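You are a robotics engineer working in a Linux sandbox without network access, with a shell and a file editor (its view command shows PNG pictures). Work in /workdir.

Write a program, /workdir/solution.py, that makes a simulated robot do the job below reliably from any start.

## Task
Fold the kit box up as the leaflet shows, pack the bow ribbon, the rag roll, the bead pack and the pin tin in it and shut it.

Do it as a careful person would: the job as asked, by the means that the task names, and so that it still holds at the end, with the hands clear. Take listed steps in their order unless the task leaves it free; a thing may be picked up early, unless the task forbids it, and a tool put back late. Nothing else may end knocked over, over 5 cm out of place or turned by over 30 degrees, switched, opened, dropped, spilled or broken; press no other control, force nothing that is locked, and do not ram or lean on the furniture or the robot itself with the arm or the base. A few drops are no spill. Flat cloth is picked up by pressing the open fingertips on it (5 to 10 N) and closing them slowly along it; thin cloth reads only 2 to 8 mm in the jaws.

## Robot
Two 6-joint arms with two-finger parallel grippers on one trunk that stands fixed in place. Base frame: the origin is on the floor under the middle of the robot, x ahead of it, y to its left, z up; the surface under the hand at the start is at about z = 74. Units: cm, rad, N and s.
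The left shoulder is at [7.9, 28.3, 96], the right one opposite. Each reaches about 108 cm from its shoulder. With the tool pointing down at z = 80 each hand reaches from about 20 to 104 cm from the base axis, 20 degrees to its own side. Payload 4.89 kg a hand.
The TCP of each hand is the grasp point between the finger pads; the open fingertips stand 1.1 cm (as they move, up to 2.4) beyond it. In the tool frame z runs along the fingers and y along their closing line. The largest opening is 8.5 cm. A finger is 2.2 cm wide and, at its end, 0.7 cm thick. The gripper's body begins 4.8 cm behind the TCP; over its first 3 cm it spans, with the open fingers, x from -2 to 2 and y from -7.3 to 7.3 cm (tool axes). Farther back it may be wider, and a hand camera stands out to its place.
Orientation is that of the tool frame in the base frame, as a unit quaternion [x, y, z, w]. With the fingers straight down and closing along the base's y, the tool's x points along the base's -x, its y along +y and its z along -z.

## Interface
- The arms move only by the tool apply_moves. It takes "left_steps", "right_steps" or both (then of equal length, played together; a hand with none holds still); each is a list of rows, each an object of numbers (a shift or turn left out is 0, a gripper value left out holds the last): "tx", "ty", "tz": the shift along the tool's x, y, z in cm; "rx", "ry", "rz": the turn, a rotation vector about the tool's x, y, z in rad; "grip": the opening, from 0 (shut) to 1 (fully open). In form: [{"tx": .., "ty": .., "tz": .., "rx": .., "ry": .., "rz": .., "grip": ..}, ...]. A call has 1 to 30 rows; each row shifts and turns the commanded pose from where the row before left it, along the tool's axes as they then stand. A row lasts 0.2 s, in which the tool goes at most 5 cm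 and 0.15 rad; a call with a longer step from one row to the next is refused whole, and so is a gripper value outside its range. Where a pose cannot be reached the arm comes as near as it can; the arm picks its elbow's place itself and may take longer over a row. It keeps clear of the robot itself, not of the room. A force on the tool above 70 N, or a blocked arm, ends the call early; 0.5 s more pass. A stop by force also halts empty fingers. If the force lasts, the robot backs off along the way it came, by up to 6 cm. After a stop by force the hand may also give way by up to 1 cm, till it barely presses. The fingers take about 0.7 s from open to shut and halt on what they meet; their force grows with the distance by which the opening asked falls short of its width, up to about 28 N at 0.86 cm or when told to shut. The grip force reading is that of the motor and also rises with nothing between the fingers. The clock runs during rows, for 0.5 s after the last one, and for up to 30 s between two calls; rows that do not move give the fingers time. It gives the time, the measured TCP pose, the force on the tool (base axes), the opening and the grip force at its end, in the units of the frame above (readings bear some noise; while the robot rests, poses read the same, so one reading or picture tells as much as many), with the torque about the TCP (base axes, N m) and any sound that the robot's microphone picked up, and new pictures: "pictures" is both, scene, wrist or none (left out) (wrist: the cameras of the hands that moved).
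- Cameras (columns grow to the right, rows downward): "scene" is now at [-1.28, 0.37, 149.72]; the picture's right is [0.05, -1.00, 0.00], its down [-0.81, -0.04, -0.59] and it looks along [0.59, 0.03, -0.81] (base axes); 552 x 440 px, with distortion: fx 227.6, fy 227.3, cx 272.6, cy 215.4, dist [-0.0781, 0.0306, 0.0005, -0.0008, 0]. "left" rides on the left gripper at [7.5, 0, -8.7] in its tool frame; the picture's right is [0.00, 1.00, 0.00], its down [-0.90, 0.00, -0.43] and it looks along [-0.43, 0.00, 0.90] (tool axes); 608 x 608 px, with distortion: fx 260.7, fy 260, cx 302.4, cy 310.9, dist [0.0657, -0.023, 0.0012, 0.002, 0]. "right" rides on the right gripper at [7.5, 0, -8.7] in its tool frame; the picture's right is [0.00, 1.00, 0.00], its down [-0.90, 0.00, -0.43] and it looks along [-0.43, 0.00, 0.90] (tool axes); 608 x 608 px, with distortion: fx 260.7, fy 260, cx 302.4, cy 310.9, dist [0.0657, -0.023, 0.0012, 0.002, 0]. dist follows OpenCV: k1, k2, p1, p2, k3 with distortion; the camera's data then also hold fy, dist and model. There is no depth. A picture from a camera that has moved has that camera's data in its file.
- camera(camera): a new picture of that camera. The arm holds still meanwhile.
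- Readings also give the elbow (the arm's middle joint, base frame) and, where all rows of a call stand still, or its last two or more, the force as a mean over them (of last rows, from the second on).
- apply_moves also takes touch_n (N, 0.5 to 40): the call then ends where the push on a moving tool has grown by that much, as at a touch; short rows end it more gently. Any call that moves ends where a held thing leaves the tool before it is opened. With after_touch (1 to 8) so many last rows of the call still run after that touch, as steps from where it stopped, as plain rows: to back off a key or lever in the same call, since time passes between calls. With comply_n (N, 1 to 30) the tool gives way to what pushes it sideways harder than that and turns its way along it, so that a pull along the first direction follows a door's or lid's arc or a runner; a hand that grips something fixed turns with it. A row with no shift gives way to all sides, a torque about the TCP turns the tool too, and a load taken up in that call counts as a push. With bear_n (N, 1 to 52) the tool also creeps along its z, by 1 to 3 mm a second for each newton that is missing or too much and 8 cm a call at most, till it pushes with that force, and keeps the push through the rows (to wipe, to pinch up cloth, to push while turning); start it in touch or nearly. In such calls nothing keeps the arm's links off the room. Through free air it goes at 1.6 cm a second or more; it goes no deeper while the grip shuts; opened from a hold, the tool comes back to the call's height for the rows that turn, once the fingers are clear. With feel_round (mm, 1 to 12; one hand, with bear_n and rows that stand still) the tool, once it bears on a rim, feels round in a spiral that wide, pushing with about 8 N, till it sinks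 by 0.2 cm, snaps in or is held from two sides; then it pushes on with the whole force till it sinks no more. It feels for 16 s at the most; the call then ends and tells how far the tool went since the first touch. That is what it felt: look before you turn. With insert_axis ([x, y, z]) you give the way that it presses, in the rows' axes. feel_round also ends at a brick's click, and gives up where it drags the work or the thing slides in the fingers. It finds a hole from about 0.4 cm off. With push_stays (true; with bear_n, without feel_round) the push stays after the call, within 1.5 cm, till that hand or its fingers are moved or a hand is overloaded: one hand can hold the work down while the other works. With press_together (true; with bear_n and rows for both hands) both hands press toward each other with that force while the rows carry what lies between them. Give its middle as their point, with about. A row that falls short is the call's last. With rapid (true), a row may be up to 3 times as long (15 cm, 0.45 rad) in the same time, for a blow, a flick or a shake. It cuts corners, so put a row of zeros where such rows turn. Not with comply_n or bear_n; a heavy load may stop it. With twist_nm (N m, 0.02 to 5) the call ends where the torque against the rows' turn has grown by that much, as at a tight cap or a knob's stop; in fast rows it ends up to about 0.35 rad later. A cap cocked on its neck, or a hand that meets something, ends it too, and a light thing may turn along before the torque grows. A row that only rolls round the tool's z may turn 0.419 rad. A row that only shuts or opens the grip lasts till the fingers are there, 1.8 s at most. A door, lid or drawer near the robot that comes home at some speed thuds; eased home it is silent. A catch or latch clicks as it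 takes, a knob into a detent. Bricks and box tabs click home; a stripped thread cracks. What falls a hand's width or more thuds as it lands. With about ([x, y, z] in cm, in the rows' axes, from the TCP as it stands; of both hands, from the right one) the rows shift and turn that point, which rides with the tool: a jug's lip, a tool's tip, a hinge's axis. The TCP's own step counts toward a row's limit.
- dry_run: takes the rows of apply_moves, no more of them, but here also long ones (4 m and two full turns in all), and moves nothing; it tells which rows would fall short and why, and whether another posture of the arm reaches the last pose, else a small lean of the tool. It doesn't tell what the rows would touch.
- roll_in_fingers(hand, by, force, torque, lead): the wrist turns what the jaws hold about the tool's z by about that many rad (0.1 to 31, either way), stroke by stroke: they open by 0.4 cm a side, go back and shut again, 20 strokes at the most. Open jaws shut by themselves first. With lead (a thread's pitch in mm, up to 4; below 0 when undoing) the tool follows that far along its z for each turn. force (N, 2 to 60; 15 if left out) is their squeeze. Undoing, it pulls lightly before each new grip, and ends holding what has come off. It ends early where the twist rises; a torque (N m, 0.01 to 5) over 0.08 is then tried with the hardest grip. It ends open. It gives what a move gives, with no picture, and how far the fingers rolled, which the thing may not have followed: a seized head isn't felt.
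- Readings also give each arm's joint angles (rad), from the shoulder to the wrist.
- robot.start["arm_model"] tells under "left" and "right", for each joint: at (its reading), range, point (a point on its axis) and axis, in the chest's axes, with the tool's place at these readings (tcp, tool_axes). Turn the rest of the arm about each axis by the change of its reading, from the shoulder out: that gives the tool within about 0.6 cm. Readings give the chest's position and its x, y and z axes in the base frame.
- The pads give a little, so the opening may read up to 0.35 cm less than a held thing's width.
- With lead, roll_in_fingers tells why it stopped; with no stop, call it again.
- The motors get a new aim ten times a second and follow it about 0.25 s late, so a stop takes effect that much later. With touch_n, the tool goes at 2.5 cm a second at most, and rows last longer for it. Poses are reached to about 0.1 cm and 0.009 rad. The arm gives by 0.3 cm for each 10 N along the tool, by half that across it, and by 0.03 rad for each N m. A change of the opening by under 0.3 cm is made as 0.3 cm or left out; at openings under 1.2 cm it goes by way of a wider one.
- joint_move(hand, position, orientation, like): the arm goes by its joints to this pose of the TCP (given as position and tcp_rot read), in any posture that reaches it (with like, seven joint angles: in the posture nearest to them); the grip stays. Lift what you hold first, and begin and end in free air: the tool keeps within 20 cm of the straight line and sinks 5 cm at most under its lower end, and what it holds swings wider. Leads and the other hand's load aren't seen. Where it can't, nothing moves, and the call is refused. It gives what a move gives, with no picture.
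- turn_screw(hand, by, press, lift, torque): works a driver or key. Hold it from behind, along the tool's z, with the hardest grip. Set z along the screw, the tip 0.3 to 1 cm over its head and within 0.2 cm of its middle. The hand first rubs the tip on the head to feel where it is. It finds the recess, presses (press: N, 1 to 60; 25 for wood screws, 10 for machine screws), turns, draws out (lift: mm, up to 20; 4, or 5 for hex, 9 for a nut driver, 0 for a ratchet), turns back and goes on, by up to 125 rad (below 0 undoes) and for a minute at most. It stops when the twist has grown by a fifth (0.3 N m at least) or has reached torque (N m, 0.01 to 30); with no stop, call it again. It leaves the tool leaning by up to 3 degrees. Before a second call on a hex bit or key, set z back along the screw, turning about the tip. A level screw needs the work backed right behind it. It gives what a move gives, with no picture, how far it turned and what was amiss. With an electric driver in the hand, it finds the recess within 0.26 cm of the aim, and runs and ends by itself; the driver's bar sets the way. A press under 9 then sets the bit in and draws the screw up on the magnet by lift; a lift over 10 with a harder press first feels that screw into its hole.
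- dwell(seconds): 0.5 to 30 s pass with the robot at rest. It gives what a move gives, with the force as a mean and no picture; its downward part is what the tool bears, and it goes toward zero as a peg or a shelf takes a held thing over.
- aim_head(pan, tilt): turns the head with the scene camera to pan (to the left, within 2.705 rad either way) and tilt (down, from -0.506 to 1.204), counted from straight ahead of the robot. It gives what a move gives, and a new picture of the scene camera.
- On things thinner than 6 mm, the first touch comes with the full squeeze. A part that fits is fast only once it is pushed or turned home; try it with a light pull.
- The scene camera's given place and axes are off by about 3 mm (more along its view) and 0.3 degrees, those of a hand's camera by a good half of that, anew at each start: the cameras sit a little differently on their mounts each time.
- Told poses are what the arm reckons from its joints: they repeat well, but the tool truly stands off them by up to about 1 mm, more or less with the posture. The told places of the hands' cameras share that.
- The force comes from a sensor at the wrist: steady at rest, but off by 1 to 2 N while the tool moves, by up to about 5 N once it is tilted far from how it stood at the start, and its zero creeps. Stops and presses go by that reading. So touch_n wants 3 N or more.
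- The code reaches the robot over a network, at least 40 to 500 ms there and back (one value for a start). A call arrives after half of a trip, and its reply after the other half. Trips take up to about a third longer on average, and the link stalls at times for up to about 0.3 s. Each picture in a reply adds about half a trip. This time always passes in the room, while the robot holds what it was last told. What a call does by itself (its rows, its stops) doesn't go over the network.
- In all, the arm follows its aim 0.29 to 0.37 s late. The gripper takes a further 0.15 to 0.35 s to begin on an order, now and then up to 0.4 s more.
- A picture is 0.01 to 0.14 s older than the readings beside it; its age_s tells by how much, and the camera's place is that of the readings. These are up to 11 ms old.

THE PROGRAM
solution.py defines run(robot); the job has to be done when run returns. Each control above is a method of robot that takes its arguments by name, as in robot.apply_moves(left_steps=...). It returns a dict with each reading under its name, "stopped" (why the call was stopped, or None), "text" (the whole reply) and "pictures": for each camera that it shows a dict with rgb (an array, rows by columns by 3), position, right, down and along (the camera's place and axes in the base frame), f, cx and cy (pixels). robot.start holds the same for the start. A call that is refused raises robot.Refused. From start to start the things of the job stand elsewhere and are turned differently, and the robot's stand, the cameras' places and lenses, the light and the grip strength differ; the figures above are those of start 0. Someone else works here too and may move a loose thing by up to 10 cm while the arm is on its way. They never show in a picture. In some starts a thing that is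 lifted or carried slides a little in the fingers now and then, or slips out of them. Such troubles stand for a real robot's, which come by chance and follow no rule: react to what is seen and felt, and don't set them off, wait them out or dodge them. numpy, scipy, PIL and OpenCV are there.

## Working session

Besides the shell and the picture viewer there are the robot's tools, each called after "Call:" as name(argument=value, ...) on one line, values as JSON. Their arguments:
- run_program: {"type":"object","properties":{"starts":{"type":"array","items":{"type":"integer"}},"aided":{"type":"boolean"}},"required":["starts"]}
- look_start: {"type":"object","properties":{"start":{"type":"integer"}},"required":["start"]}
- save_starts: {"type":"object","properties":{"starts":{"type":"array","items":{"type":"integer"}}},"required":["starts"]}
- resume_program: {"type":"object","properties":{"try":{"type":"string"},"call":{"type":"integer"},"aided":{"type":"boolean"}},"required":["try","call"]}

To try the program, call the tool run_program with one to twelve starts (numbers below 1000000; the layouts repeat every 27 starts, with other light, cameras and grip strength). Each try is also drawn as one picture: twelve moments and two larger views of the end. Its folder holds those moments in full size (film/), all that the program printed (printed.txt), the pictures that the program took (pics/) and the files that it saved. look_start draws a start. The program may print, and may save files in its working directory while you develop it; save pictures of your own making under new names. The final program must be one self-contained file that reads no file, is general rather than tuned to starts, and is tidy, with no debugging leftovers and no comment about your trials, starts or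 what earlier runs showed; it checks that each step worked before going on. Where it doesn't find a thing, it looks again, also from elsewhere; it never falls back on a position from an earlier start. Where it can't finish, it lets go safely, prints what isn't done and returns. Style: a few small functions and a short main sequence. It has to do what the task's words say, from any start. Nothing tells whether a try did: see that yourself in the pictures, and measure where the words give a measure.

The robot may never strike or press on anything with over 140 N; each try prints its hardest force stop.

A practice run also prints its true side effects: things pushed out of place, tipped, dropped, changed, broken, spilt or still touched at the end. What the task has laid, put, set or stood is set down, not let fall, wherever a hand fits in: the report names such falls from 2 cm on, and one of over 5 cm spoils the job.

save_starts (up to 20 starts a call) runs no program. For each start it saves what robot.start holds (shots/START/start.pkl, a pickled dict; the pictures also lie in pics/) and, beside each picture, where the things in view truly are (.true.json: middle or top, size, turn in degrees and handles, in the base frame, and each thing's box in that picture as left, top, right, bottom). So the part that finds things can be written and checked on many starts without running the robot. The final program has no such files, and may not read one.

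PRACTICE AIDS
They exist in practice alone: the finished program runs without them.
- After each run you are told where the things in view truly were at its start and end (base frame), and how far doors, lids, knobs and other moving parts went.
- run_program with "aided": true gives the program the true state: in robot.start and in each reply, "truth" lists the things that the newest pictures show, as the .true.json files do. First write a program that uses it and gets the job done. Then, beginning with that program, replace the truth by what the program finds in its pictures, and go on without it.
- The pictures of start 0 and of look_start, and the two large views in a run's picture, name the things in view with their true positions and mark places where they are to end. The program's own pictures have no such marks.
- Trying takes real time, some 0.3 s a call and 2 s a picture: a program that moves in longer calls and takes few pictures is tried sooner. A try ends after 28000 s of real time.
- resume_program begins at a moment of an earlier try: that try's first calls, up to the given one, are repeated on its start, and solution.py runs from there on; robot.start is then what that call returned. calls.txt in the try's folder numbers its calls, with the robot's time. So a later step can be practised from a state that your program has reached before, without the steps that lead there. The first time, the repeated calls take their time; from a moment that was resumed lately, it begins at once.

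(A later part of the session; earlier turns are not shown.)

Call:
run_program(starts=[109,111,112,114,117,121,122,123,124,125,126,128])

```text
start 109: the program ran to its end; ended at 1818 s after 526 calls; force stops 0; side effects: none; picture: runs/103_start109/film.png
truly, at the start (base frame, cm): kit box middle [47.4, -51.3, 74.1], turned 170.0 degrees; bow ribbon middle [69.0, -13.4, 76.1], turned 106.0 degrees; kit box inside top [47.4, -51.5, 74.3], turned 170.0 degrees; rag roll middle [60.8, -15.8, 76.2], turned 106.0 degrees; bead pack middle [53.0, -18.0, 76.1], turned 106.0 degrees; pin tin middle [45.0, -20.3, 76.0], turned 106.0 degrees; kit box back wall middle [45.3, -63.0, 74.1], turned to -0.0 degrees (shut 90.0, open 0.0); kit box left side middle [60.0, -53.6, 74.1], turned to 0.0 degrees (shut 90.0, open 0.0); kit box left back ear middle [58.0, -65.1, 74.1], turned to 0.0 degrees (shut 90.0, open 0.0); goods board middle [57.0, -16.9, 74.4], turned 106.0 degrees; kit box front wall middle [49.5, -39.7, 74.1], turned to -0.0 degrees (shut 90.0, open 0.0); kit box right side middle [34.8, -49.1, 74.1], turned to 0.0 degrees (shut 90.0, open 0.0); kit box left front ear middle [62.1, -42.0, 74.1], turned to -0.0 degrees (shut 90.0, open 0.0); kit box right back ear middle [32.8, -60.6, 74.1], turned to 0.0 degrees (shut 90.0, open 0.0); box leaflet middle [79.3, -52.6, 87.3], turned -98.0 degrees; kit box wall top middle [50.0, -36.7, 74.1], turned to -0.0 degrees (shut 90.0, open 0.0)
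truly, at the end (base frame, cm): kit box middle [50.0, -45.9, 74.1], turned -169.0 degrees; kit box inside top [50.1, -46.0, 74.3], turned -169.0 degrees; kit box back wall middle [51.7, -55.0, 76.8], turned to 87.8 degrees (shut 90.0, open 0.0); kit box lid middle [50.2, -46.6, 79.3], turned to 93.2 degrees (shut 90.0, open 0.0); kit box right lid wing middle [40.7, -48.0, 77.2], turned to 92.5 degrees (shut 90.0, open 0.0); kit box right side middle [40.1, -47.7, 76.8], turned to 90.0 degrees (shut 90.0, open 0.0); kit box left back ear middle [58.8, -53.2, 76.8], turned to 90.8 degrees (shut 90.0, open 0.0); kit box wall top middle [48.4, -37.2, 79.5], turned to 90.0 degrees (shut 90.0, open 0.0); kit box left lid wing middle [59.7, -44.5, 77.2], turned to 89.1 degrees (shut 90.0, open 0.0); kit box left side middle [60.0, -44.0, 76.8], turned to 89.6 degrees (shut 90.0, open 0.0); kit box right front ear middle [41.3, -38.5, 76.8], turned to 89.6 degrees (shut 90.0, open 0.0); kit box lid flap middle [48.6, -38.0, 76.9], turned to 86.6 degrees (shut 90.0, open 0.0); kit box inner wall middle [48.5, -37.6, 76.8], turned to 89.2 degrees (shut 90.0, open 0.0); kit box front wall middle [48.4, -36.8, 76.8], turned to 89.5 degrees (shut 90.0, open 0.0); box leaflet middle [79.3, -52.6, 87.3], turned -98.0 degrees
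truly, parts that move: kit box back wall turns from 90 (shut) to 0 (open) degrees: -0 at the start, -1.4 to 90.5 on the way, 87.8 at the end; kit box left side turns from 90 (shut) to 0 (open) degrees: 0 at the start, 0 to 145.2 on the way, 89.6 at the end; kit box left back ear turns from 90 (shut) to 0 (open) degrees: 0 at the start, -21.4 to 156.2 on the way, 90.8 at the end; kit box front wall turns from 90 (shut) to 0 (open) degrees: -0 at the start, -3 to 90.5 on the way, 89.5 at the end; kit box right side turns from 90 (shut) to 0 (open) degrees: 0 at the start, 0 to 145.6 on the way, 90 at the end; kit box left front ear turns from 90 (shut) to 0 (open) degrees: -0 at the start, -21.1 to 157.2 on the way, 89.6 at the end; kit box right back ear turns from 90 (shut) to 0 (open) degrees: 0 at the start, -22.5 to 156.9 on the way, 91.1 at the end; kit box wall top turns from 90 (shut) to 0 (open) degrees: -0 at the start, -0.5 to 97.4 on the way, 90 at the end

start 111: the program ran to its end; ended at 2066 s after 598 calls; force stops 0; side effects: none; picture: runs/103_start111/film.png
truly, at the start (base frame, cm): kit box middle [75.6, -17.0, 74.1], turned -137.0 degrees; bow ribbon middle [47.7, 0.0, 76.1], turned -53.0 degrees; kit box inside top [75.8, -17.1, 74.3], turned -137.0 degrees; rag roll middle [54.5, 5.1, 76.2], turned -53.0 degrees; bead pack middle [61.1, 10.0, 76.1], turned -53.0 degrees; pin tin middle [67.7, 14.9, 76.0], turned -53.0 degrees; goods board middle [57.7, 7.5, 74.4], turned -53.0 degrees; kit box right side middle [66.3, -25.7, 74.1], turned to 0.0 degrees (shut 90.0, open 0.0); kit box right back ear middle [74.3, -34.3, 74.1], turned to 0.0 degrees (shut 90.0, open 0.0); kit box right front ear middle [58.3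, -17.1, 74.1], turned to -0.0 degrees (shut 90.0, open 0.0); kit box left front ear middle [77.0, 0.4, 74.1], turned to -0.0 degrees (shut 90.0, open 0.0); box leaflet middle [99.4, 14.4, 87.3], turned -55.0 degrees; kit box inner wall middle [63.5, -4.0, 74.1], turned to -0.0 degrees (shut 90.0, open 0.0); kit box right lid wing middle [83.0, -42.2, 74.1], turned to 0.0 degrees (shut 90.0, open 0.0); kit box back wall middle [83.7, -25.6, 74.1], turned to -0.0 degrees (shut 90.0, open 0.0); kit box wall top middle [65.5, -6.1, 74.1], turned to -0.0 degrees (shut 90.0, open 0.0)
truly, at the end (base frame, cm): 
truly, parts that move: kit box right side turns from 90 (shut) to 0 (open) degrees: 0 at the start, 0 to 145.7 on the way, 89.8 at the end; kit box right back ear turns from 90 (shut) to 0 (open) degrees: 0 at the start, -22.7 to 157.4 on the way, 91.6 at the end; kit box right front ear turns from 90 (shut) to 0 (open) degrees: -0 at the start, -22.4 to 157 on the way, 89.6 at the end; kit box left front ear turns from 90 (shut) to 0 (open) degrees: -0 at the start, -26.5 to 157.1 on the way, 89.6 at the end; kit box inner wall turns from 90 (shut) to 0 (open) degrees: -0 at the start, -0 to 108.8 on the way, 89.8 at the end; kit box right lid wing turns from 90 (shut) to 0 (open) degrees: 0 at the start, 0 to 166.4 on the way, 92 at the end; kit box back wall turns from 90 (shut) to 0 (open) degrees: -0 at the start, -2.7 to 90.5 on the way, 87.9 at the end; kit box wall top turns from 90 (shut) to 0 (open) degrees: -0 at the start, -0.5 to 97.5 on the way, 89.5 at the end

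start 112: the program ran to its end; ended at 2036 s after 584 calls; force stops 0; side effects: none; picture: runs/103_start112/film.png
truly, at the start (base frame, cm): kit box middle [40.0, -56.5, 74.1], turned 175.0 degrees; bow ribbon middle [67.8, -13.5, 76.1], turned 114.0 degrees; kit box inside top [40.0, -56.6, 74.3], turned 175.0 degrees; rag roll middle [60.0, -16.9, 76.2], turned 114.0 degrees; bead pack middle [52.4, -20.1, 76.1], turned 114.0 degrees; pin tin middle [44.8, -23.5, 76.0], turned 114.0 degrees; goods board middle [56.3, -18.5, 74.4], turned 114.0 degrees; kit box back wall middle [38.9, -68.3, 74.1], turned to -0.0 degrees (shut 90.0, open 0.0); kit box left back ear middle [51.7, -69.3, 74.1], turned to 0.0 degrees (shut 90.0, open 0.0); kit box left side middle [52.7, -57.6, 74.1], turned to 0.0 degrees (shut 90.0, open 0.0); kit box left lid wing middle [49.6, -80.9, 74.1], turned to 0.0 degrees (shut 90.0, open 0.0); kit box lid middle [37.9, -79.5, 74.1], turned to 0.0 degrees (shut 90.0, open 0.0); kit box right back ear middle [26.2, -67.0, 74.1], turned to 0.0 degrees (shut 90.0, open 0.0); kit box right side middle [27.2, -55.3, 74.1], turned to 0.0 degrees (shut 90.0, open 0.0); kit box left front ear middle [53.8, -45.9, 74.1], turned to -0.0 degrees (shut 90.0, open 0.0); kit box front wall middle [41.0, -44.7, 74.1], turned to -0.0 degrees (shut 90.0, open 0.0)
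truly, at the end (base frame, cm): kit box middle [44.4, -48.7, 74.1], turned -168.0 degrees; kit box inside top [44.5, -48.9, 74.3], turned -168.0 degrees; kit box lid middle [44.6, -49.4, 79.4], turned to 92.7 degrees (shut 90.0, open 0.0); kit box back wall middle [46.3, -57.8, 76.8], turned to 87.8 degrees (shut 90.0, open 0.0); kit box right lid wing middle [35.1, -51.1, 77.3], turned to 93.0 degrees (shut 90.0, open 0.0); kit box left lid wing middle [53.9, -47.1, 77.3], turned to 92.3 degrees (shut 90.0, open 0.0); kit box right side middle [34.5, -50.8, 76.8], turned to 89.6 degrees (shut 90.0, open 0.0); kit box left side middle [54.4, -46.6, 76.8], turned to 89.8 degrees (shut 90.0, open 0.0); kit box wall top middle [42.6, -40.1, 79.4], turned to 93.1 degrees (shut 90.0, open 0.0); kit box lid flap middle [42.8, -40.9, 77.1], turned to 87.1 degrees (shut 90.0, open 0.0); kit box inner wall middle [42.7, -40.4, 76.8], turned to 86.1 degrees (shut 90.0, open 0.0); kit box front wall middle [42.5, -39.7, 76.8], turned to 89.5 degrees (shut 90.0, open 0.0); box leaflet middle [81.4, -57.4, 87.3], turned -85.0 degrees
truly, parts that move: kit box back wall turns from 90 (shut) to 0 (open) degrees: -0 at the start, -2.6 to 90.5 on the way, 87.8 at the end; kit box left back ear turns from 90 (shut) to 0 (open) degrees: 0 at the start, -17.5 to 156.7 on the way, 91 at the end; kit box left side turns from 90 (shut) to 0 (open) degrees: 0 at the start, 0 to 143.7 on the way, 89.8 at the end; kit box left lid wing turns from 90 (shut) to 0 (open) degrees: 0 at the start, 0 to 167.8 on the way, 92.3 at the end; kit box lid turns from 90 (shut) to 0 (open) degrees: 0 at the start, -1.1 to 92.7 on the way, 92.7 at the end; kit box right back ear turns from 90 (shut) to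 0 (open) degrees: 0 at the start, -27.2 to 156.9 on the way, 90.8 at the end; kit box right side turns from 90 (shut) to 0 (open) degrees: 0 at the start, 0 to 147.2 on the way, 89.6 at the end; kit box left front ear turns from 90 (shut) to 0 (open) degrees: -0 at the start, -17.2 to 156.9 on the way, 89.6 at the end

start 114: the program ran to its end; ended at 1955 s after 571 calls; force stops 0; side effects: none; picture: runs/103_start114/film.png
truly, at the start (base frame, cm): kit box middle [43.6, -53.3, 74.1], turned 157.0 degrees; bow ribbon middle [72.8, -27.5, 76.1], turned 77.0 degrees; kit box inside top [43.6, -53.5, 74.3], turned 157.0 degrees; rag roll middle [64.6, -25.6, 76.2], turned 77.0 degrees; bead pack middle [56.6, -23.8, 76.1], turned 77.0 degrees; pin tin middle [48.5, -22.0, 76.0], turned 77.0 degrees; box leaflet middle [74.4, -59.8, 87.3], turned -92.0 degrees; kit box left side middle [55.5, -58.3, 74.1], turned to 0.0 degrees (shut 90.0, open 0.0); kit box left back ear middle [50.9, -69.1, 74.1], turned to 0.0 degrees (shut 90.0, open 0.0); kit box left front ear middle [60.0, -47.5, 74.1], turned to -0.0 degrees (shut 90.0, open 0.0); kit box back wall middle [39.1, -64.3, 74.1], turned to -0.0 degrees (shut 90.0, open 0.0); kit box front wall middle [48.2, -42.4, 74.1], turned to -0.0 degrees (shut 90.0, open 0.0); kit box wall top middle [49.4, -39.7, 74.1], turned to -0.0 degrees (shut 90.0, open 0.0); kit box inner wall middle [50.5, -37.0, 74.1], turned to -0.0 degrees (shut 90.0, open 0.0); kit box left lid wing middle [45.4, -79.6, 74.1], turned to 0.0 degrees (shut 90.0, open 0.0); kit box right side middle [31.8, -48.4, 74.1], turned to 0.0 degrees (shut 90.0, open 0.0)
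truly, at the end (base frame, cm): kit box middle [48.1, -45.7, 74.1], turned 179.0 degrees; kit box inside top [48.1, -45.9, 74.3], turned 179.0 degrees; kit box back wall middle [48.0, -55.0, 76.8], turned to 87.9 degrees (shut 90.0, open 0.0); kit box lid middle [48.1, -46.4, 79.3], turned to 93.0 degrees (shut 90.0, open 0.0); kit box left back ear middle [55.2, -54.6, 76.8], turned to 91.4 degrees (shut 90.0, open 0.0); kit box right lid wing middle [38.5, -45.9, 77.2], turned to 92.9 degrees (shut 90.0, open 0.0); kit box right side middle [38.0, -45.6, 76.8], turned to 89.5 degrees (shut 90.0, open 0.0); kit box left lid wing middle [57.7, -46.3, 77.2], turned to 92.8 degrees (shut 90.0, open 0.0); kit box left side middle [58.3, -45.9, 76.8], turned to 89.6 degrees (shut 90.0, open 0.0); kit box wall top middle [48.3, -36.9, 79.5], turned to 89.8 degrees (shut 90.0, open 0.0); box leaflet middle [74.4, -59.8, 87.3], turned -92.0 degrees; kit box lid flap middle [48.3, -37.7, 77.0], turned to 86.8 degrees (shut 90.0, open 0.0); kit box inner wall middle [48.3, -37.3, 76.8], turned to 89.4 degrees (shut 90.0, open 0.0); kit box front wall middle [48.3, -36.6, 76.8], turned to 89.5 degrees (shut 90.0, open 0.0); kit box right front ear middle [41.1, -36.8, 76.8], turned to 89.6 degrees (shut 90.0, open 0.0)
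truly, parts that move: kit box left side turns from 90 (shut) to 0 (open) degrees: 0 at the start, 0 to 140.2 on the way, 89.6 at the end; kit box left back ear turns from 90 (shut) to 0 (open) degrees: 0 at the start, -8.9 to 156.8 on the way, 91.4 at the end; kit box left front ear turns from 90 (shut) to 0 (open) degrees: -0 at the start, -8.6 to 156.5 on the way, 89.6 at the end; kit box back wall turns from 90 (shut) to 0 (open) degrees: -0 at the start, -1.6 to 90.5 on the way, 87.9 at the end; kit box front wall turns from 90 (shut) to 0 (open) degrees: -0 at the start, -3.7 to 90.8 on the way, 89.5 at the end; kit box wall top turns from 90 (shut) to 0 (open) degrees: -0 at the start, -0.4 to 97.8 on the way, 89.8 at the end; kit box inner wall turns from 90 (shut) to 0 (open) degrees: -0 at the start, -0 to 106.4 on the way, 89.4 at the end; kit box left lid wing turns from 90 (shut) to 0 (open) degrees: 0 at the start, 0 to 167.9 on the way, 92.8 at the end

start 117: the program ran to its end; ended at 1944 s after 550 calls; force stops 0; side effects: none; picture: runs/103_start117/film.png
truly, at the start (base frame, cm): kit box middle [33.5, -54.4, 74.1], turned -174.0 degrees; bow ribbon middle [27.2, -20.2, 76.1], turned -92.0 degrees; kit box inside top [33.5, -54.6, 74.3], turned -174.0 degrees; rag roll middle [35.7, -20.6, 76.2], turned -92.0 degrees; bead pack middle [43.9, -20.9, 76.1], turned -92.0 degrees; pin tin middle [52.2, -21.3, 76.0], turned -92.0 degrees; kit box front wall middle [32.4, -42.7, 74.1], turned to -0.0 degrees (shut 90.0, open 0.0); kit box left side middle [46.3, -53.2, 74.1], turned to 0.0 degrees (shut 90.0, open 0.0); kit box wall top middle [32.1, -39.7, 74.1], turned to -0.0 degrees (shut 90.0, open 0.0); kit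 box left front ear middle [45.1, -41.5, 74.1], turned to -0.0 degrees (shut 90.0, open 0.0); kit box inner wall middle [31.8, -36.8, 74.1], turned to -0.0 degrees (shut 90.0, open 0.0); kit box back wall middle [34.7, -66.2, 74.1], turned to -0.0 degrees (shut 90.0, open 0.0); kit box right side middle [20.8, -55.7, 74.1], turned to 0.0 degrees (shut 90.0, open 0.0); kit box right front ear middle [19.6, -44.0, 74.1], turned to -0.0 degrees (shut 90.0, open 0.0); kit box left back ear middle [47.4, -64.9, 74.1], turned to 0.0 degrees (shut 90.0, open 0.0); goods board middle [39.7, -20.7, 74.4], turned -92.0 degrees
truly, at the end (base frame, cm): kit box middle [42.5, -48.4, 74.1], turned 174.0 degrees; kit box inside top [42.4, -48.5, 74.3], turned 174.0 degrees; kit box lid middle [42.4, -49.1, 79.3], turned to 93.0 degrees (shut 90.0, open 0.0); kit box left back ear middle [48.8, -57.9, 76.8], turned to 90.0 degrees (shut 90.0, open 0.0); kit box back wall middle [41.5, -57.6, 76.8], turned to 87.7 degrees (shut 90.0, open 0.0); kit box left lid wing middle [52.0, -49.7, 77.3], turned to 92.9 degrees (shut 90.0, open 0.0); kit box left side middle [52.5, -49.4, 76.8], turned to 90.1 degrees (shut 90.0, open 0.0); kit box wall top middle [43.3, -39.6, 79.4], turned to 94.3 degrees (shut 90.0, open 0.0); kit box right lid wing middle [32.9, -47.8, 77.3], turned to 93.0 degrees (shut 90.0, open 0.0); kit box right side middle [32.3, -47.4, 76.8], turned to 89.7 degrees (shut 90.0, open 0.0); kit box lid flap middle [43.2, -40.4, 77.0], turned to 86.8 degrees (shut 90.0, open 0.0); kit box inner wall middle [43.3, -40.0, 76.8], turned to 84.9 degrees (shut 90.0, open 0.0); kit box front wall middle [43.4, -39.2, 76.8], turned to 89.5 degrees (shut 90.0, open 0.0);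 box leaflet middle [74.1, -44.0, 87.3], turned -76.0 degrees
truly, parts that move: kit box front wall turns from 90 (shut) to 0 (open) degrees: -0 at the start, -3.6 to 90.5 on the way, 89.5 at the end; kit box left side turns from 90 (shut) to 0 (open) degrees: 0 at the start, 0 to 147 on the way, 90.1 at the end; kit box wall top turns from 90 (shut) to 0 (open) degrees: -0 at the start, -0.5 to 97.4 on the way, 94.3 at the end; kit box left front ear turns from 90 (shut) to 0 (open) degrees: -0 at the start, -26.4 to 157.4 on the way, 89.6 at the end; kit box inner wall turns from 90 (shut) to 0 (open) degrees: -0 at the start, -0 to 105.9 on the way, 84.9 at the end; kit box back wall turns from 90 (shut) to 0 (open) degrees: -0 at the start, -1.4 to 90.5 on the way, 87.7 at the end; kit box right side turns from 90 (shut) to 0 (open) degrees: 0 at the start, 0 to 147.5 on the way, 89.7 at the end; kit box right front ear turns from 90 (shut) to 0 (open) degrees: -0 at the start, -27.8 to 158 on the way, 89.6 at the end

start 121: the program ran to its end; ended at 1993 s after 560 calls; force stops 0; side effects: none; picture: runs/103_start121/film.png
truly, at the start (base frame, cm): kit box middle [74.2, -4.8, 74.1], turned -125.0 degrees; bow ribbon middle [48.9, 9.9, 76.1], turned -28.0 degrees; kit box inside top [74.4, -4.8, 74.3], turned -125.0 degrees; rag roll middle [52.9, 17.3, 76.2], turned -28.0 degrees; bead pack middle [56.8, 24.5, 76.1], turned -28.0 degrees; pin tin middle [60.7, 31.8, 76.0], turned -28.0 degrees; kit box right side middle [66.8, -15.2, 74.1], turned to 0.0 degrees (shut 90.0, open 0.0); kit box right front ear middle [57.2, -8.4, 74.1], turned to -0.0 degrees (shut 90.0, open 0.0); kit box front wall middle [64.6, 2.1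, 74.1], turned to -0.0 degrees (shut 90.0, open 0.0); kit box wall top middle [62.1, 3.8, 74.1], turned to -0.0 degrees (shut 90.0, open 0.0); kit box right back ear middle [76.4, -22.0, 74.1], turned to 0.0 degrees (shut 90.0, open 0.0); kit box inner wall middle [59.8, 5.5, 74.1], turned to -0.0 degrees (shut 90.0, open 0.0); kit box back wall middle [83.9, -11.6, 74.1], turned to -0.0 degrees (shut 90.0, open 0.0); kit box left side middle [81.6, 5.7, 74.1], turned to 0.0 degrees (shut 90.0, open 0.0); kit box left front ear middle [72.1, 12.5, 74.1], turned to -0.0 degrees (shut 90.0, open 0.0); goods board middle [54.8, 20.8, 74.4], turned -28.0 degrees
truly, at the end (base frame, cm): 
truly, parts that move: kit box right side turns from 90 (shut) to 0 (open) degrees: 0 at the start, 0 to 146.2 on the way, 89.7 at the end; kit box right front ear turns from 90 (shut) to 0 (open) degrees: -0 at the start, -23.8 to 157.9 on the way, 89.6 at the end; kit box front wall turns from 90 (shut) to 0 (open) degrees: -0 at the start, -0 to 90.6 on the way, 89.5 at the end; kit box wall top turns from 90 (shut) to 0 (open) degrees: -0 at the start, -0.1 to 97.4 on the way, 90.9 at the end; kit box right back ear turns from 90 (shut) to 0 (open) degrees: 0 at the start, -24.1 to 157.5 on the way, 91.2 at the end; kit box inner wall turns from 90 (shut) to 0 (open) degrees: -0 at the start, -0 to 109 on the way, 88.4 at the end; kit box back wall turns from 90 (shut) to 0 (open) degrees: -0 at the start, -2.7 to 90.5 on the way, 87.8 at the end; kit box left side turns from 90 (shut) to 0 (open) degrees: 0 at the start, 0 to 149 on the way, 89.9 at the end

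start 122: the program ran to its end; ended at 2564 s after 770 calls; force stops 0; side effects: none; picture: runs/103_start122/film.png
truly, at the start (base frame, cm): kit box middle [69.3, -9.6, 74.1], turned -134.0 degrees; bow ribbon middle [44.9, 9.8, 76.1], turned -54.0 degrees; kit box inside top [69.4, -9.7, 74.3], turned -134.0 degrees; rag roll middle [51.8, 14.8, 76.2], turned -54.0 degrees; bead pack middle [58.5, 19.6, 76.1], turned -54.0 degrees; pin tin middle [65.2, 24.4, 76.0], turned -54.0 degrees; kit box right front ear middle [52.0, -10.7, 74.1], turned to -0.0 degrees (shut 90.0, open 0.0); kit box right side middle [60.4, -18.8, 74.1], turned to -0.0 degrees (shut 90.0, open 0.0); goods board middle [55.1, 17.1, 74.4], turned -54.0 degrees; kit box front wall middle [60.8, -1.4, 74.1], turned to -0.0 degrees (shut 90.0, open 0.0); kit box wall top middle [58.6, 0.7, 74.1], turned to -0.0 degrees (shut 90.0, open 0.0); kit box inner wall middle [56.5, 2.7, 74.1], turned to -0.0 degrees (shut 90.0, open 0.0); kit box right back ear middle [68.9, -26.9, 74.1], turned to 0.0 degrees (shut 90.0, open 0.0); kit box back wall middle [77.8, -17.8, 74.1], turned to -0.0 degrees (shut 90.0, open 0.0); kit box left front ear middle [69.7, 7.8, 74.1], turned to -0.0 degrees (shut 90.0, open 0.0); kit box left side middle [78.2, -0.3, 74.1], turned to 0.0 degrees (shut 90.0, open 0.0)
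truly, at the end (base frame, cm): 
truly, parts that move: kit box right front ear turns from 90 (shut) to 0 (open) degrees: -0 at the start, -24.1 to 157 on the way, 89.6 at the end; kit box right side turns from 90 (shut) to 0 (open) degrees: -0 at the start, -0 to 146.3 on the way, 90 at the end; kit box front wall turns from 90 (shut) to 0 (open) degrees: -0 at the start, -0.4 to 90.5 on the way, 89.5 at the end; kit box wall top turns from 90 (shut) to 0 (open) degrees: -0 at the start, -0.5 to 97.8 on the way, 91.1 at the end; kit box inner wall turns from 90 (shut) to 0 (open) degrees: -0 at the start, -0.1 to 109 on the way, 88.1 at the end; kit box right back ear turns from 90 (shut) to 0 (open) degrees: 0 at the start, -24.5 to 157.3 on the way, 89.5 at the end; kit box back wall turns from 90 (shut) to 0 (open) degrees: -0 at the start, -2.7 to 90.5 on the way, 87.7 at the end; kit box left front ear turns from 90 (shut) to 0 (open) degrees: -0 at the start, -27.8 to 157 on the way, 89.6 at the end

start 123: the program ran to its end; ended at 1943 s after 571 calls; force stops 0; side effects: none; picture: runs/103_start123/film.png
truly, at the start (base frame, cm): kit box middle [78.1, -14.9, 74.1], turned -146.0 degrees; bow ribbon middle [57.5, 5.8, 76.1], turned -32.0 degrees; kit box inside top [78.2, -15.0, 74.3], turned -146.0 degrees; rag roll middle [62.0, 13.0, 76.2], turned -32.0 degrees; bead pack middle [66.3, 20.0, 76.1], turned -32.0 degrees; pin tin middle [70.7, 27.0, 76.0], turned -32.0 degrees; kit box right side middle [67.5, -22.1, 74.1], turned to 0.0 degrees (shut 90.0, open 0.0); kit box right back ear middle [74.2, -31.8, 74.1], turned to 0.0 degrees (shut 90.0, open 0.0); kit box right front ear middle [60.9, -12.4, 74.1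], turned to -0.0 degrees (shut 90.0, open 0.0); kit box back wall middle [84.8, -24.6, 74.1], turned to -0.0 degrees (shut 90.0, open 0.0); goods board middle [64.1, 16.4, 74.4], turned -32.0 degrees; kit box right lid wing middle [81.6, -40.9, 74.1], turned to 0.0 degrees (shut 90.0, open 0.0); kit box front wall middle [71.4, -5.1, 74.1], turned to -0.0 degrees (shut 90.0, open 0.0); kit box wall top middle [69.7, -2.6, 74.1], turned to -0.0 degrees (shut 90.0, open 0.0); kit box lid middle [91.1, -33.9, 74.1], turned to 0.0 degrees (shut 90.0, open 0.0); kit box inner wall middle [68.0, -0.2, 74.1], turned to -0.0 degrees (shut 90.0, open 0.0)
truly, at the end (base frame, cm): 
truly, parts that move: kit box right side turns from 90 (shut) to 0 (open) degrees: 0 at the start, 0 to 145.8 on the way, 89.9 at the end; kit box right back ear turns from 90 (shut) to 0 (open) degrees: 0 at the start, -23.1 to 157.1 on the way, 90.3 at the end; kit box right front ear turns from 90 (shut) to 0 (open) degrees: -0 at the start, -22.8 to 157.7 on the way, 89.6 at the end; kit box back wall turns from 90 (shut) to 0 (open) degrees: -0 at the start, -1.7 to 90.5 on the way, 87.7 at the end; kit box right lid wing turns from 90 (shut) to 0 (open) degrees: 0 at the start, 0 to 166.7 on the way, 92.5 at the end; kit box front wall turns from 90 (shut) to 0 (open) degrees: -0 at the start, -3.3 to 90.6 on the way, 89.5 at the end; kit box wall top turns from 90 (shut) to 0 (open) degrees: -0 at the start, -0.1 to 97.4 on the way, 84 at the end; kit box lid turns from 90 (shut) to 0 (open) degrees: 0 at the start, -1.2 to 92.7 on the way, 92.7 at the end

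start 124: the program ran to its end; ended at 2045 s after 577 calls; force stops 0; side effects: none; picture: runs/103_start124/film.png
truly, at the start (base frame, cm): kit box middle [33.7, -49.9, 74.1], turned 176.0 degrees; bow ribbon middle [26.2, -22.7, 76.1], turned -94.0 degrees; kit box inside top [33.6, -50.0, 74.3], turned 176.0 degrees; rag roll middle [34.6, -23.2, 76.2], turned -94.0 degrees; bead pack middle [42.8, -23.8, 76.1], turned -94.0 degrees; pin tin middle [51.1, -24.3, 76.0], turned -94.0 degrees; kit box left back ear middle [45.7, -62.4, 74.1], turned to 0.0 degrees (shut 90.0, open 0.0); kit box left side middle [46.5, -50.7, 74.1], turned to 0.0 degrees (shut 90.0, open 0.0); kit box left lid wing middle [44.0, -74.0, 74.1], turned to 0.0 degrees (shut 90.0, open 0.0); kit box back wall middle [32.9, -61.7, 74.1], turned to -0.0 degrees (shut 90.0, open 0.0); kit box lid middle [32.2, -73.0, 74.1], turned to 0.0 degrees (shut 90.0, open 0.0); box leaflet middle [74.5, -46.6, 87.3], turned -91.0 degrees; goods board middle [38.6, -23.5, 74.4], turned -94.0 degrees; kit box left front ear middle [47.2, -38.9, 74.1], turned to -0.0 degrees (shut 90.0, open 0.0); kit box front wall middle [34.4, -38.1, 74.1], turned to -0.0 degrees (shut 90.0, open 0.0); kit box lid flap middle [31.6, -83.8, 74.1], turned to 0.0 degrees (shut 90.0, open 0.0)
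truly, at the end (base frame, cm): kit box middle [47.4, -47.3, 74.1], turned -170.0 degrees; kit box inside top [47.5, -47.5, 74.3], turned -170.0 degrees; kit box lid middle [47.6, -48.0, 79.3], turned to 93.1 degrees (shut 90.0, open 0.0); kit box back wall middle [49.1, -56.4, 76.8], turned to 87.8 degrees (shut 90.0, open 0.0); kit box left back ear middle [56.1, -54.7, 76.8], turned to 90.6 degrees (shut 90.0, open 0.0); kit box right lid wing middle [38.0, -49.4, 77.2], turned to 91.6 degrees (shut 90.0, open 0.0); kit box right side middle [37.4, -49.1, 76.8], turned to 89.8 degrees (shut 90.0, open 0.0); kit box left lid wing middle [56.9, -46.0, 77.2], turned to 93.8 degrees (shut 90.0, open 0.0); kit box wall top middle [45.9, -38.6, 79.5], turned to 90.0 degrees (shut 90.0, open 0.0); kit box left side middle [57.4, -45.5, 76.8], turned to 89.5 degrees (shut 90.0, open 0.0); kit box lid flap middle [46.0, -39.4, 77.0], turned to 86.7 degrees (shut 90.0, open 0.0); kit box inner wall middle [45.9, -39.0, 76.8], turned to 89.2 degrees (shut 90.0, open 0.0); kit box right front ear middle [38.8, -39.9, 76.8], turned to 89.6 degrees (shut 90.0, open 0.0); kit box front wall middle [45.8, -38.3, 76.8], turned to 89.5 degrees (shut 90.0, open 0.0); box leaflet middle [74.5, -46.6, 87.3], turned -91.0 degrees
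truly, parts that move: kit box left back ear turns from 90 (shut) to 0 (open) degrees: 0 at the start, -13.5 to 156.8 on the way, 90.6 at the end; kit box left side turns from 90 (shut) to 0 (open) degrees: 0 at the start, 0 to 142.4 on the way, 89.5 at the end; kit box left lid wing turns from 90 (shut) to 0 (open) degrees: 0 at the start, 0 to 168.9 on the way, 93.8 at the end; kit box back wall turns from 90 (shut) to 0 (open) degrees: -0 at the start, -2.7 to 90.5 on the way, 87.8 at the end; kit box lid turns from 90 (shut) to 0 (open) degrees: 0 at the start, -1.1 to 93.1 on the way, 93.1 at the end; kit box left front ear turns from 90 (shut) to 0 (open) degrees: -0 at the start, -13.3 to 156.9 on the way, 89.6 at the end; kit box front wall turns from 90 (shut) to 0 (open) degrees: -0 at the start, -4.4 to 91.3 on the way, 89.5 at the end; kit box lid flap turns from 90 (shut) to 0 (open) degrees: 0 at the start, 0 to 131.8 on the way, 86.7 at the end

start 125: the program ran to its end; ended at 1858 s after 554 calls; force stops 0; side effects: none; picture: runs/103_start125/film.png
truly, at the start (base frame, cm): kit box middle [76.5, -22.9, 74.1], turned -141.0 degrees; bow ribbon middle [75.7, 21.2, 76.1], turned 104.0 degrees; kit box inside top [76.6, -23.0, 74.3], turned -141.0 degrees; rag roll middle [67.5, 19.2, 76.2], turned 104.0 degrees; bead pack middle [59.5, 17.2, 76.1], turned 104.0 degrees; pin tin middle [51.5, 15.2, 76.0], turned 104.0 degrees; kit box right front ear middle [59.1, -21.8, 74.1], turned to -0.0 degrees (shut 90.0, open 0.0); kit box front wall middle [69.0, -13.7, 74.1], turned to -0.0 degrees (shut 90.0, open 0.0); kit box wall top middle [67.1, -11.4, 74.1], turned to -0.0 degrees (shut 90.0, open 0.0); kit box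 inner wall middle [65.3, -9.1, 74.1], turned to -0.0 degrees (shut 90.0, open 0.0); kit box right side middle [66.5, -30.9, 74.1], turned to 0.0 degrees (shut 90.0, open 0.0); goods board middle [63.6, 18.2, 74.4], turned 104.0 degrees; kit box left front ear middle [79.0, -5.7, 74.1], turned to -0.0 degrees (shut 90.0, open 0.0); kit box right back ear middle [74.0, -40.1, 74.1], turned to 0.0 degrees (shut 90.0, open 0.0); kit box back wall middle [83.9, -32.0, 74.1], turned to -0.0 degrees (shut 90.0, open 0.0); kit box left side middle [86.4, -14.8, 74.1], turned to 0.0 degrees (shut 90.0, open 0.0)
truly, at the end (base frame, cm): kit box middle [69.5, -14.0, 74.1], turned -139.0 degrees
truly, parts that move: kit box right front ear turns from 90 (shut) to 0 (open) degrees: -0 at the start, -15.3 to 157.6 on the way, 89.6 at the end; kit box front wall turns from 90 (shut) to 0 (open) degrees: -0 at the start, -3.6 to 90.6 on the way, 89.5 at the end; kit box wall top turns from 90 (shut) to 0 (open) degrees: -0 at the start, -0.4 to 96.2 on the way, 86.9 at the end; kit box inner wall turns from 90 (shut) to 0 (open) degrees: -0 at the start, -0 to 110 on the way, 92.3 at the end; kit box right side turns from 90 (shut) to 0 (open) degrees: 0 at the start, 0 to 143.2 on the way, 89.6 at the end; kit box left front ear turns from 90 (shut) to 0 (open) degrees: -0 at the start, -18.8 to 155.8 on the way, 89.6 at the end; kit box right back ear turns from 90 (shut) to 0 (open) degrees: 0 at the start, -16.2 to 157.3 on the way, 89.5 at the end; kit box back wall turns from 90 (shut) to 0 (open) degrees: -0 at the start, -1.5 to 90.5 on the way, 87.7 at the end

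start 126: the program ran to its end; ended at 2081 s after 591 calls; force stops 3, the hardest at 70 N; side effects: none; picture: runs/103_start126/film.png
truly, at the start (base frame, cm): kit box middle [39.3, -65.2, 74.1], turned 172.0 degrees; bow ribbon middle [54.9, -22.9, 76.1], turned 114.0 degrees; kit box inside top [39.3, -65.3, 74.3], turned 172.0 degrees; rag roll middle [47.1, -26.4, 76.2], turned 114.0 degrees; bead pack middle [39.6, -29.7, 76.1], turned 114.0 degrees; pin tin middle [32.1, -33.1, 76.0], turned 114.0 degrees; kit box left front ear middle [53.7, -55.4, 74.1], turned to -0.0 degrees (shut 90.0, open 0.0); kit box left side middle [52.0, -67.0, 74.1], turned to 0.0 degrees (shut 90.0, open 0.0); kit box front wall middle [41.0, -53.5, 74.1], turned to -0.0 degrees (shut 90.0, open 0.0); kit box wall top middle [41.5, -50.5, 74.1], turned to -0.0 degrees (shut 90.0, open 0.0); box leaflet middle [70.4, -69.1, 87.3], turned -104.0 degrees; kit box inner wall middle [41.9, -47.6, 74.1], turned to -0.0 degrees (shut 90.0, open 0.0); kit box left back ear middle [50.3, -78.7, 74.1], turned to 0.0 degrees (shut 90.0, open 0.0); kit box back wall middle [37.6, -76.9, 74.1], turned to -0.0 degrees (shut 90.0, open 0.0); kit box right front ear middle [28.4, -51.7, 74.1], turned to -0.0 degrees (shut 90.0, open 0.0); kit box right side middle [26.6, -63.3, 74.1], turned to 0.0 degrees (shut 90.0, open 0.0)
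truly, at the end (base frame, cm): kit box middle [48.9, -46.2, 74.1], turned -172.0 degrees; kit box inside top [48.9, -46.3, 74.3], turned -172.0 degrees; kit box back wall middle [50.1, -55.3, 76.8], turned to 87.8 degrees (shut 90.0, open 0.0); kit box lid middle [49.0, -46.9, 79.3], turned to 92.9 degrees (shut 90.0, open 0.0); kit box left back ear middle [57.3, -53.9, 76.8], turned to 90.6 degrees (shut 90.0, open 0.0); kit box right lid wing middle [39.4, -47.9, 77.3], turned to 93.1 degrees (shut 90.0, open 0.0); kit box right side middle [38.8, -47.6, 76.8], turned to 90.2 degrees (shut 90.0, open 0.0); box leaflet middle [70.4, -69.1, 87.3], turned -104.0 degrees; kit box left lid wing middle [58.5, -45.2, 77.3], turned to 89.1 degrees (shut 90.0, open 0.0); kit box wall top middle [47.6, -37.4, 79.4], turned to 91.6 degrees (shut 90.0, open 0.0); kit box left side middle [58.9, -44.7, 76.8], turned to 89.4 degrees (shut 90.0, open 0.0); kit box lid flap middle [47.7, -38.2, 77.0], turned to 86.9 degrees (shut 90.0, open 0.0); kit box right front ear middle [40.5, -38.4, 76.8], turned to 89.6 degrees (shut 90.0, open 0.0); kit box inner wall middle [47.7, -37.8, 76.8], turned to 87.6 degrees (shut 90.0, open 0.0); kit box front wall middle [47.6, -37.1, 76.8], turned to 89.5 degrees (shut 90.0, open 0.0)
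truly, parts that move: kit box left front ear turns from 90 (shut) to 0 (open) degrees: -0 at the start, -23.7 to 157.5 on the way, 89.6 at the end; kit box left side turns from 90 (shut) to 0 (open) degrees: 0 at the start, 0 to 146.1 on the way, 89.4 at the end; kit box front wall turns from 90 (shut) to 0 (open) degrees: -0 at the start, -3.3 to 90.5 on the way, 89.5 at the end; kit box wall top turns from 90 (shut) to 0 (open) degrees: -0 at the start, -0.6 to 97.6 on the way, 91.6 at the end; kit box inner wall turns from 90 (shut) to 0 (open) degrees: -0 at the start, -0.1 to 109.3 on the way, 87.6 at the end; kit box left back ear turns from 90 (shut) to 0 (open) degrees: 0 at the start, -24.1 to 157.2 on the way, 90.6 at the end; kit box back wall turns from 90 (shut) to 0 (open) degrees: -0 at the start, -2.8 to 90.5 on the way, 87.8 at the end; kit box right front ear turns from 90 (shut) to 0 (open) degrees: -0 at the start, -26.6 to 156.3 on the way, 89.6 at the end

start 128: the program ran to its end; ended at 1999 s after 570 calls; force stops 1, the hardest at 70 N; side effects: none; picture: runs/103_start128/film.png
truly, at the start (base frame, cm): kit box middle [34.0, -62.3, 74.1], turned -179.0 degrees; bow ribbon middle [28.1, -29.8, 76.1], turned -59.0 degrees; kit box inside top [34.0, -62.4, 74.3], turned -179.0 degrees; rag roll middle [35.4, -25.4, 76.2], turned -59.0 degrees; bead pack middle [42.4, -21.1, 76.1], turned -59.0 degrees; pin tin middle [49.4, -16.7, 76.0], turned -59.0 degrees; kit box left front ear middle [46.6, -50.2, 74.1], turned to -0.0 degrees (shut 90.0, open 0.0); kit box left side middle [46.8, -62.0, 74.1], turned to 0.0 degrees (shut 90.0, open 0.0); kit box front wall middle [33.8, -50.4, 74.1], turned to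 -0.0 degrees (shut 90.0, open 0.0); kit box wall top middle [33.7, -47.4, 74.1], turned to -0.0 degrees (shut 90.0, open 0.0); kit box inner wall middle [33.6, -44.5, 74.1], turned to -0.0 degrees (shut 90.0, open 0.0); box leaflet middle [67.6, -68.3, 87.3], turned -87.0 degrees; kit box left back ear middle [47.1, -73.7, 74.1], turned to 0.0 degrees (shut 90.0, open 0.0); goods board middle [38.8, -23.3, 74.4], turned -59.0 degrees; kit box back wall middle [34.3, -74.1, 74.1], turned to -0.0 degrees (shut 90.0, open 0.0); kit box right front ear middle [21.0, -50.8, 74.1], turned to -0.0 degrees (shut 90.0, open 0.0)
truly, at the end (base frame, cm): kit box middle [38.3, -50.5, 74.1], turned -173.0 degrees; kit box inside top [38.3, -50.7, 74.3], turned -173.0 degrees; kit box lid middle [38.3, -51.2, 79.3], turned to 93.2 degrees (shut 90.0, open 0.0); kit box back wall middle [39.4, -59.7, 76.8], turned to 87.8 degrees (shut 90.0, open 0.0); kit box left lid wing middle [47.8, -49.7, 77.2], turned to 92.7 degrees (shut 90.0, open 0.0); kit box left side middle [48.3, -49.2, 76.8], turned to 89.9 degrees (shut 90.0, open 0.0); box leaflet middle [67.6, -68.3, 87.3], turned -87.0 degrees; kit box wall top middle [37.2, -41.7, 79.4], turned to 90.8 degrees (shut 90.0, open 0.0); kit box right lid wing middle [28.8, -52.1, 77.2], turned to 92.7 degrees (shut 90.0, open 0.0); kit box right side middle [28.2, -51.8, 76.8], turned to 89.5 degrees (shut 90.0, open 0.0); kit box lid flap middle [37.3, -42.5, 76.9], turned to 86.6 degrees (shut 90.0, open 0.0); kit box inner wall middle [37.2, -42.1, 76.8], turned to 88.5 degrees (shut 90.0, open 0.0); kit box front wall middle [37.1, -41.4, 76.8], turned to 89.5 degrees (shut 90.0, open 0.0)
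truly, parts that move: kit box left front ear turns from 90 (shut) to 0 (open) degrees: -0 at the start, -25.1 to 157.1 on the way, 89.6 at the end; kit box left side turns from 90 (shut) to 0 (open) degrees: 0 at the start, 0 to 146.6 on the way, 89.9 at the end; kit box front wall turns from 90 (shut) to 0 (open) degrees: -0 at the start, -3.2 to 90.5 on the way, 89.5 at the end; kit box wall top turns from 90 (shut) to 0 (open) degrees: -0 at the start, -0.5 to 97.2 on the way, 90.8 at the end; kit box inner wall turns from 90 (shut) to 0 (open) degrees: -0 at the start, -0.4 to 105 on the way, 88.5 at the end; kit box left back ear turns from 90 (shut) to 0 (open) degrees: 0 at the start, -25.5 to 157 on the way, 90 at the end; kit box back wall turns from 90 (shut) to 0 (open) degrees: -0 at the start, -1.3 to 90.5 on the way, 87.8 at the end; kit box right front ear turns from 90 (shut) to 0 (open) degrees: -0 at the start, -21.1 to 156.7 on the way, 89.6 at the end
```

```bash
cd /workdir; for d in runs/103_*; do echo "== $d $(cat $d/printed.txt | head -3)"; grep -v "! force .* tuck_in" $d/log.txt | grep "   ! \|failed\|END\|NO FIT\|glance says\|sync\|jump" | grep -v "transfer.*stopped in row 1" | cut -c1-210; grep "goods pack\|goods seek" $d/log.txt | tail -1 | cut -c1-150; done
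```

```text
== runs/103_start109 
[78]    glance says moved None
[782]   sync left [ 0.1  0.3 -1.3] mrad 5
[941]    ! right lock_in 1289 heard: click, click [-0.4 -0.1 -0.3]
[1303]    ! right travel 633 the right wrist leant on something, up to 30 N | stopped in row 13 (right hand): the arm was blocked; the commanded pose is now the measured one [-0.1  2.6  1.1]
      failed: the right arm finds no free way ['travel', 'bring', 'view_from']
[1308]    ! right travel 633 the right wrist leant on something, up to 14 N [-2.   0.2 -1.1]
[1364]    ! right travel 633 the right wrist leant on something, up to 40 N | stopped in row 12 (right hand): the arm was blocked; the commanded pose is now the measured one [0.1 2.6 1.6]
      failed: the right arm finds no free way ['travel', 'bring', 'view_from']
[1796] END run ['the right arm finds no free way'] fr=90 to=90 in=90 ba=88 li=94 fl=71 ls=90 lw=88 lfe=90 lbe=75 rs=90 rw=92 rfe=90 rbe=92 cpu 69
[1617]    goods seek rib*, pac*, tin*, rol*
== runs/103_start111 
[473]    glance says moved None
[993]    ! right lock_in 1289 heard: click, click [-0.3 -0.  -0.8]
[2047] END run [] fr=90 to=90 in=90 ba=89 li=93 fl=45 ls=90 lw=88 lfe=90 lbe=92 rs=90 rw=91 rfe=90 rbe=93 cpu 71
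[1886]    goods seek pac*
== runs/103_start112 
[518]    ! right bend_over 1094 right hand out of reach, approached as far as the arm can: row 21 (row 21: the arm would meet the robot's body; short by 0.4 cm and 0.052 rad) [-1.8 -2.1  4. ]
[550]    ! right bend_over 1097 right hand out of reach, approached as far as the arm can: row 1 (row 1: the arm would meet the robot's body; short by 0.6 cm and 0.07 rad) [-2.  -2.5  1. ]
[999]    ! right lock_in 1289 heard: click, click [ 0.6 -0.7 -0.8]
[1329]    glance says moved None
[2016] END run [] fr=90 to=90 in=90 ba=88 li=93 fl=70 ls=90 lw=92 lfe=90 lbe=92 rs=90 rw=94 rfe=90 rbe=91 cpu 87
[1806]    goods seek rib*, tin*, pac*, rol*
== runs/103_start114 
[536]    ! right bend_over 1094 right hand out of reach, approached as far as the arm can: row 21 (row 21: the arm would meet the robot's body; short by 0.5 cm and 0.087 rad) [0.4 1.4 6.4]
[568]    ! right bend_over 1097 right hand out of reach, approached as far as the arm can: row 1 (row 1: the arm would meet the robot's body; short by 0.8 cm and 0.087 rad) [1.3 0.7 3.4]
[1048]    ! right lock_in 1289 heard: click, click [ 0.  -1.1  0.3]
[1931] END run [] fr=90 to=90 in=90 ba=88 li=93 fl=71 ls=90 lw=93 lfe=90 lbe=93 rs=90 rw=92 rfe=90 rbe=93 cpu 69
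[1727]    goods seek rib*, pac*, tin*, rol*
== runs/103_start117 
[788]   sync left [ 0.2 -0.  -0.6] mrad 6
[862]   sync left [-0.2 -0.1 -0.6] mrad 12
[1032]    ! right lock_in 1289 heard: click, click [-0.9 -0.1  0.8]
[1920] END run [] fr=90 to=90 in=90 ba=89 li=91 fl=73 ls=90 lw=93 lfe=90 lbe=90 rs=90 rw=93 rfe=90 rbe=91 cpu 89
[1732]    goods seek rib*, tin*, pac*, rol*
== runs/103_start121 
[861]   sync left [-0.1 -0.1 -0.7] mrad 9
[985]    ! right lock_in 1289 heard: click, click [-0.3  1.6 -1.5]
[1977] END run [] fr=90 to=90 in=90 ba=88 li=92 fl=51 ls=90 lw=92 lfe=90 lbe=93 rs=90 rw=93 rfe=90 rbe=92 cpu 57
[1802]    goods seek rib*, pac*, tin*, rol*
== runs/103_start122 
      failed: the left side does not stand ['fold_up', 'raise_sides', 'persist']
[502] END persist ['the left side does not stand'] ls=15 rfe=2 cpu 14
      failed: the right side does not stand ['fold_up', 'raise_sides', 'persist']
[1012] END persist ['the right side does not stand'] ls=89 lfe=-13 lbe=-14 rs=20 cpu 27
[1572]    ! right lock_in 1289 heard: click, click [ 0.8 -0.5  0.7]
[2355]    ! left transfer 1576 stopped in row 6 (left hand): the held thing left the tool; the commanded pose is now the measured one [0.  0.1 0.4]
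[2547] END run ['the right side does not stand'] fr=90 to=90 in=90 ba=88 li=94 fl=43 ls=90 lw=90 lfe=90 lbe=78 rs=90 rw=92 rfe=90 rbe=91 cpu 85
[2392]    goods seek rib*, pac*, tin*, rol*
== runs/103_start123 
[835]   sync left [-0.1 -0.2 -0.7] mrad 7
[905]   sync left [ 0.3  0.2 -0.8] mrad 7
[1034]    ! right lock_in 1289 heard: click, click [-1.5  1.  -0.2]
[1681]    ! left carry 1594 stopped in row 3 (left hand): the force on the tool changed by as much as was asked; the commanded pose now lies on the row's line, as far along as the tool got [-0.8 -0.3  1.3]
[1925] END run [] fr=90 to=90 in=90 ba=88 li=93 fl=45 ls=90 lw=93 lfe=90 lbe=90 rs=90 rw=92 rfe=90 rbe=90 cpu 61
[1772]    goods seek rib*, pac*, tin*, rol*
== runs/103_start124 
[242]    ! right travel 633 right hand out of reach, approached as far as the arm can: row 9 (row 9: the arm would meet the robot's body; short by 0.2 cm and 0.087 rad) [-0.   0.4 -0.5]
      failed: the right arm finds no free way ['travel', 'bring', 'view_from']
[312]    glance says moved None
[588]    ! right bend_over 1094 right hand out of reach, approached as far as the arm can: row 21 (row 21: the arm would meet the robot's body; short by 0.5 cm and 0.07 rad) [1.2 2.  5.7]
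[620]    ! right bend_over 1097 right hand out of reach, approached as far as the arm can: row 1 (row 1: the arm would meet the robot's body; short by 0.6 cm and 0.07 rad) [2.6 1.4 1. ]
[1099]    ! right lock_in 1289 heard: click, click [-0.5  0.8  0.5]
[2020] END run ['the right arm finds no free way'] fr=90 to=90 in=90 ba=88 li=92 fl=72 ls=90 lw=94 lfe=90 lbe=92 rs=90 rw=92 rfe=90 rbe=90 cpu 68
[1831]    goods seek rib*, pac*, tin*, rol*
== runs/103_start125 
[173]    glance says moved None
[685]   sync left [-0.2 -0.1 -1. ] mrad 4
[889]    ! right lock_in 1289 heard: click, click [0.6 0.8 0.8]
[1840] END run [] fr=90 to=90 in=90 ba=88 li=94 fl=69 ls=90 lw=92 lfe=90 lbe=91 rs=90 rw=90 rfe=90 rbe=91 cpu 60
[1688]    goods seek rib*, pac*, tin*, rol*
== runs/103_start126 
[213]    ! right lift_edge 1085 stopped in row 10 (right hand): the force on the tool passed its limit at 70 N (the readings are from after the stop); the commanded pose is now the measured one [ 1.3 -0.   7.8]
[311]    ! right move 1706 stopped in row 21 (right hand): the force on the tool passed its limit at 70 N (the readings are from after the stop); the commanded pose is now the measured one [ 0.9 -0.2  3. ]
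[311]    ! right lift_edge 1085 stopped in row 21 (right hand): the force on the tool passed its limit at 70 N (the readings are from after the stop); the commanded pose is now the measured one [ 0.9 -0.2  3. ]
[1138]    ! right lock_in 1289 heard: click, click [-0.2  0.2 -0.5]
[1384]    ! right lift_edge 1085 stopped in row 10 (right hand): the force on the tool passed its limit at 70 N (the readings are from after the stop); the commanded pose is now the measured one [-0.5  0.5  0.4
[2059] END run [] fr=90 to=90 in=90 ba=88 li=93 fl=71 ls=90 lw=89 lfe=90 lbe=92 rs=90 rw=93 rfe=90 rbe=75 cpu 84
[1857]    goods seek rib*, pac*, tin*, rol*
== runs/103_start128 
[49]   sync left [-0.1  0.1 -0.7] mrad 4
[321]    ! right lift_edge 1085 stopped in row 11 (right hand): the force on the tool passed its limit at 70 N (the readings are from after the stop); the commanded pose is now the measured one [2.3 0.2 6.3]
[881]   sync left [ 0.   0.2 -1.1] mrad 4
[1059]    ! right lock_in 1289 heard: click, click [-1.4  0.5 -0.4]
[1975] END run [] fr=90 to=90 in=90 ba=89 li=91 fl=76 ls=90 lw=92 lfe=90 lbe=90 rs=90 rw=93 rfe=90 rbe=93 cpu 90
[1758]    goods seek rib*, pac*, tin*, rol*
```

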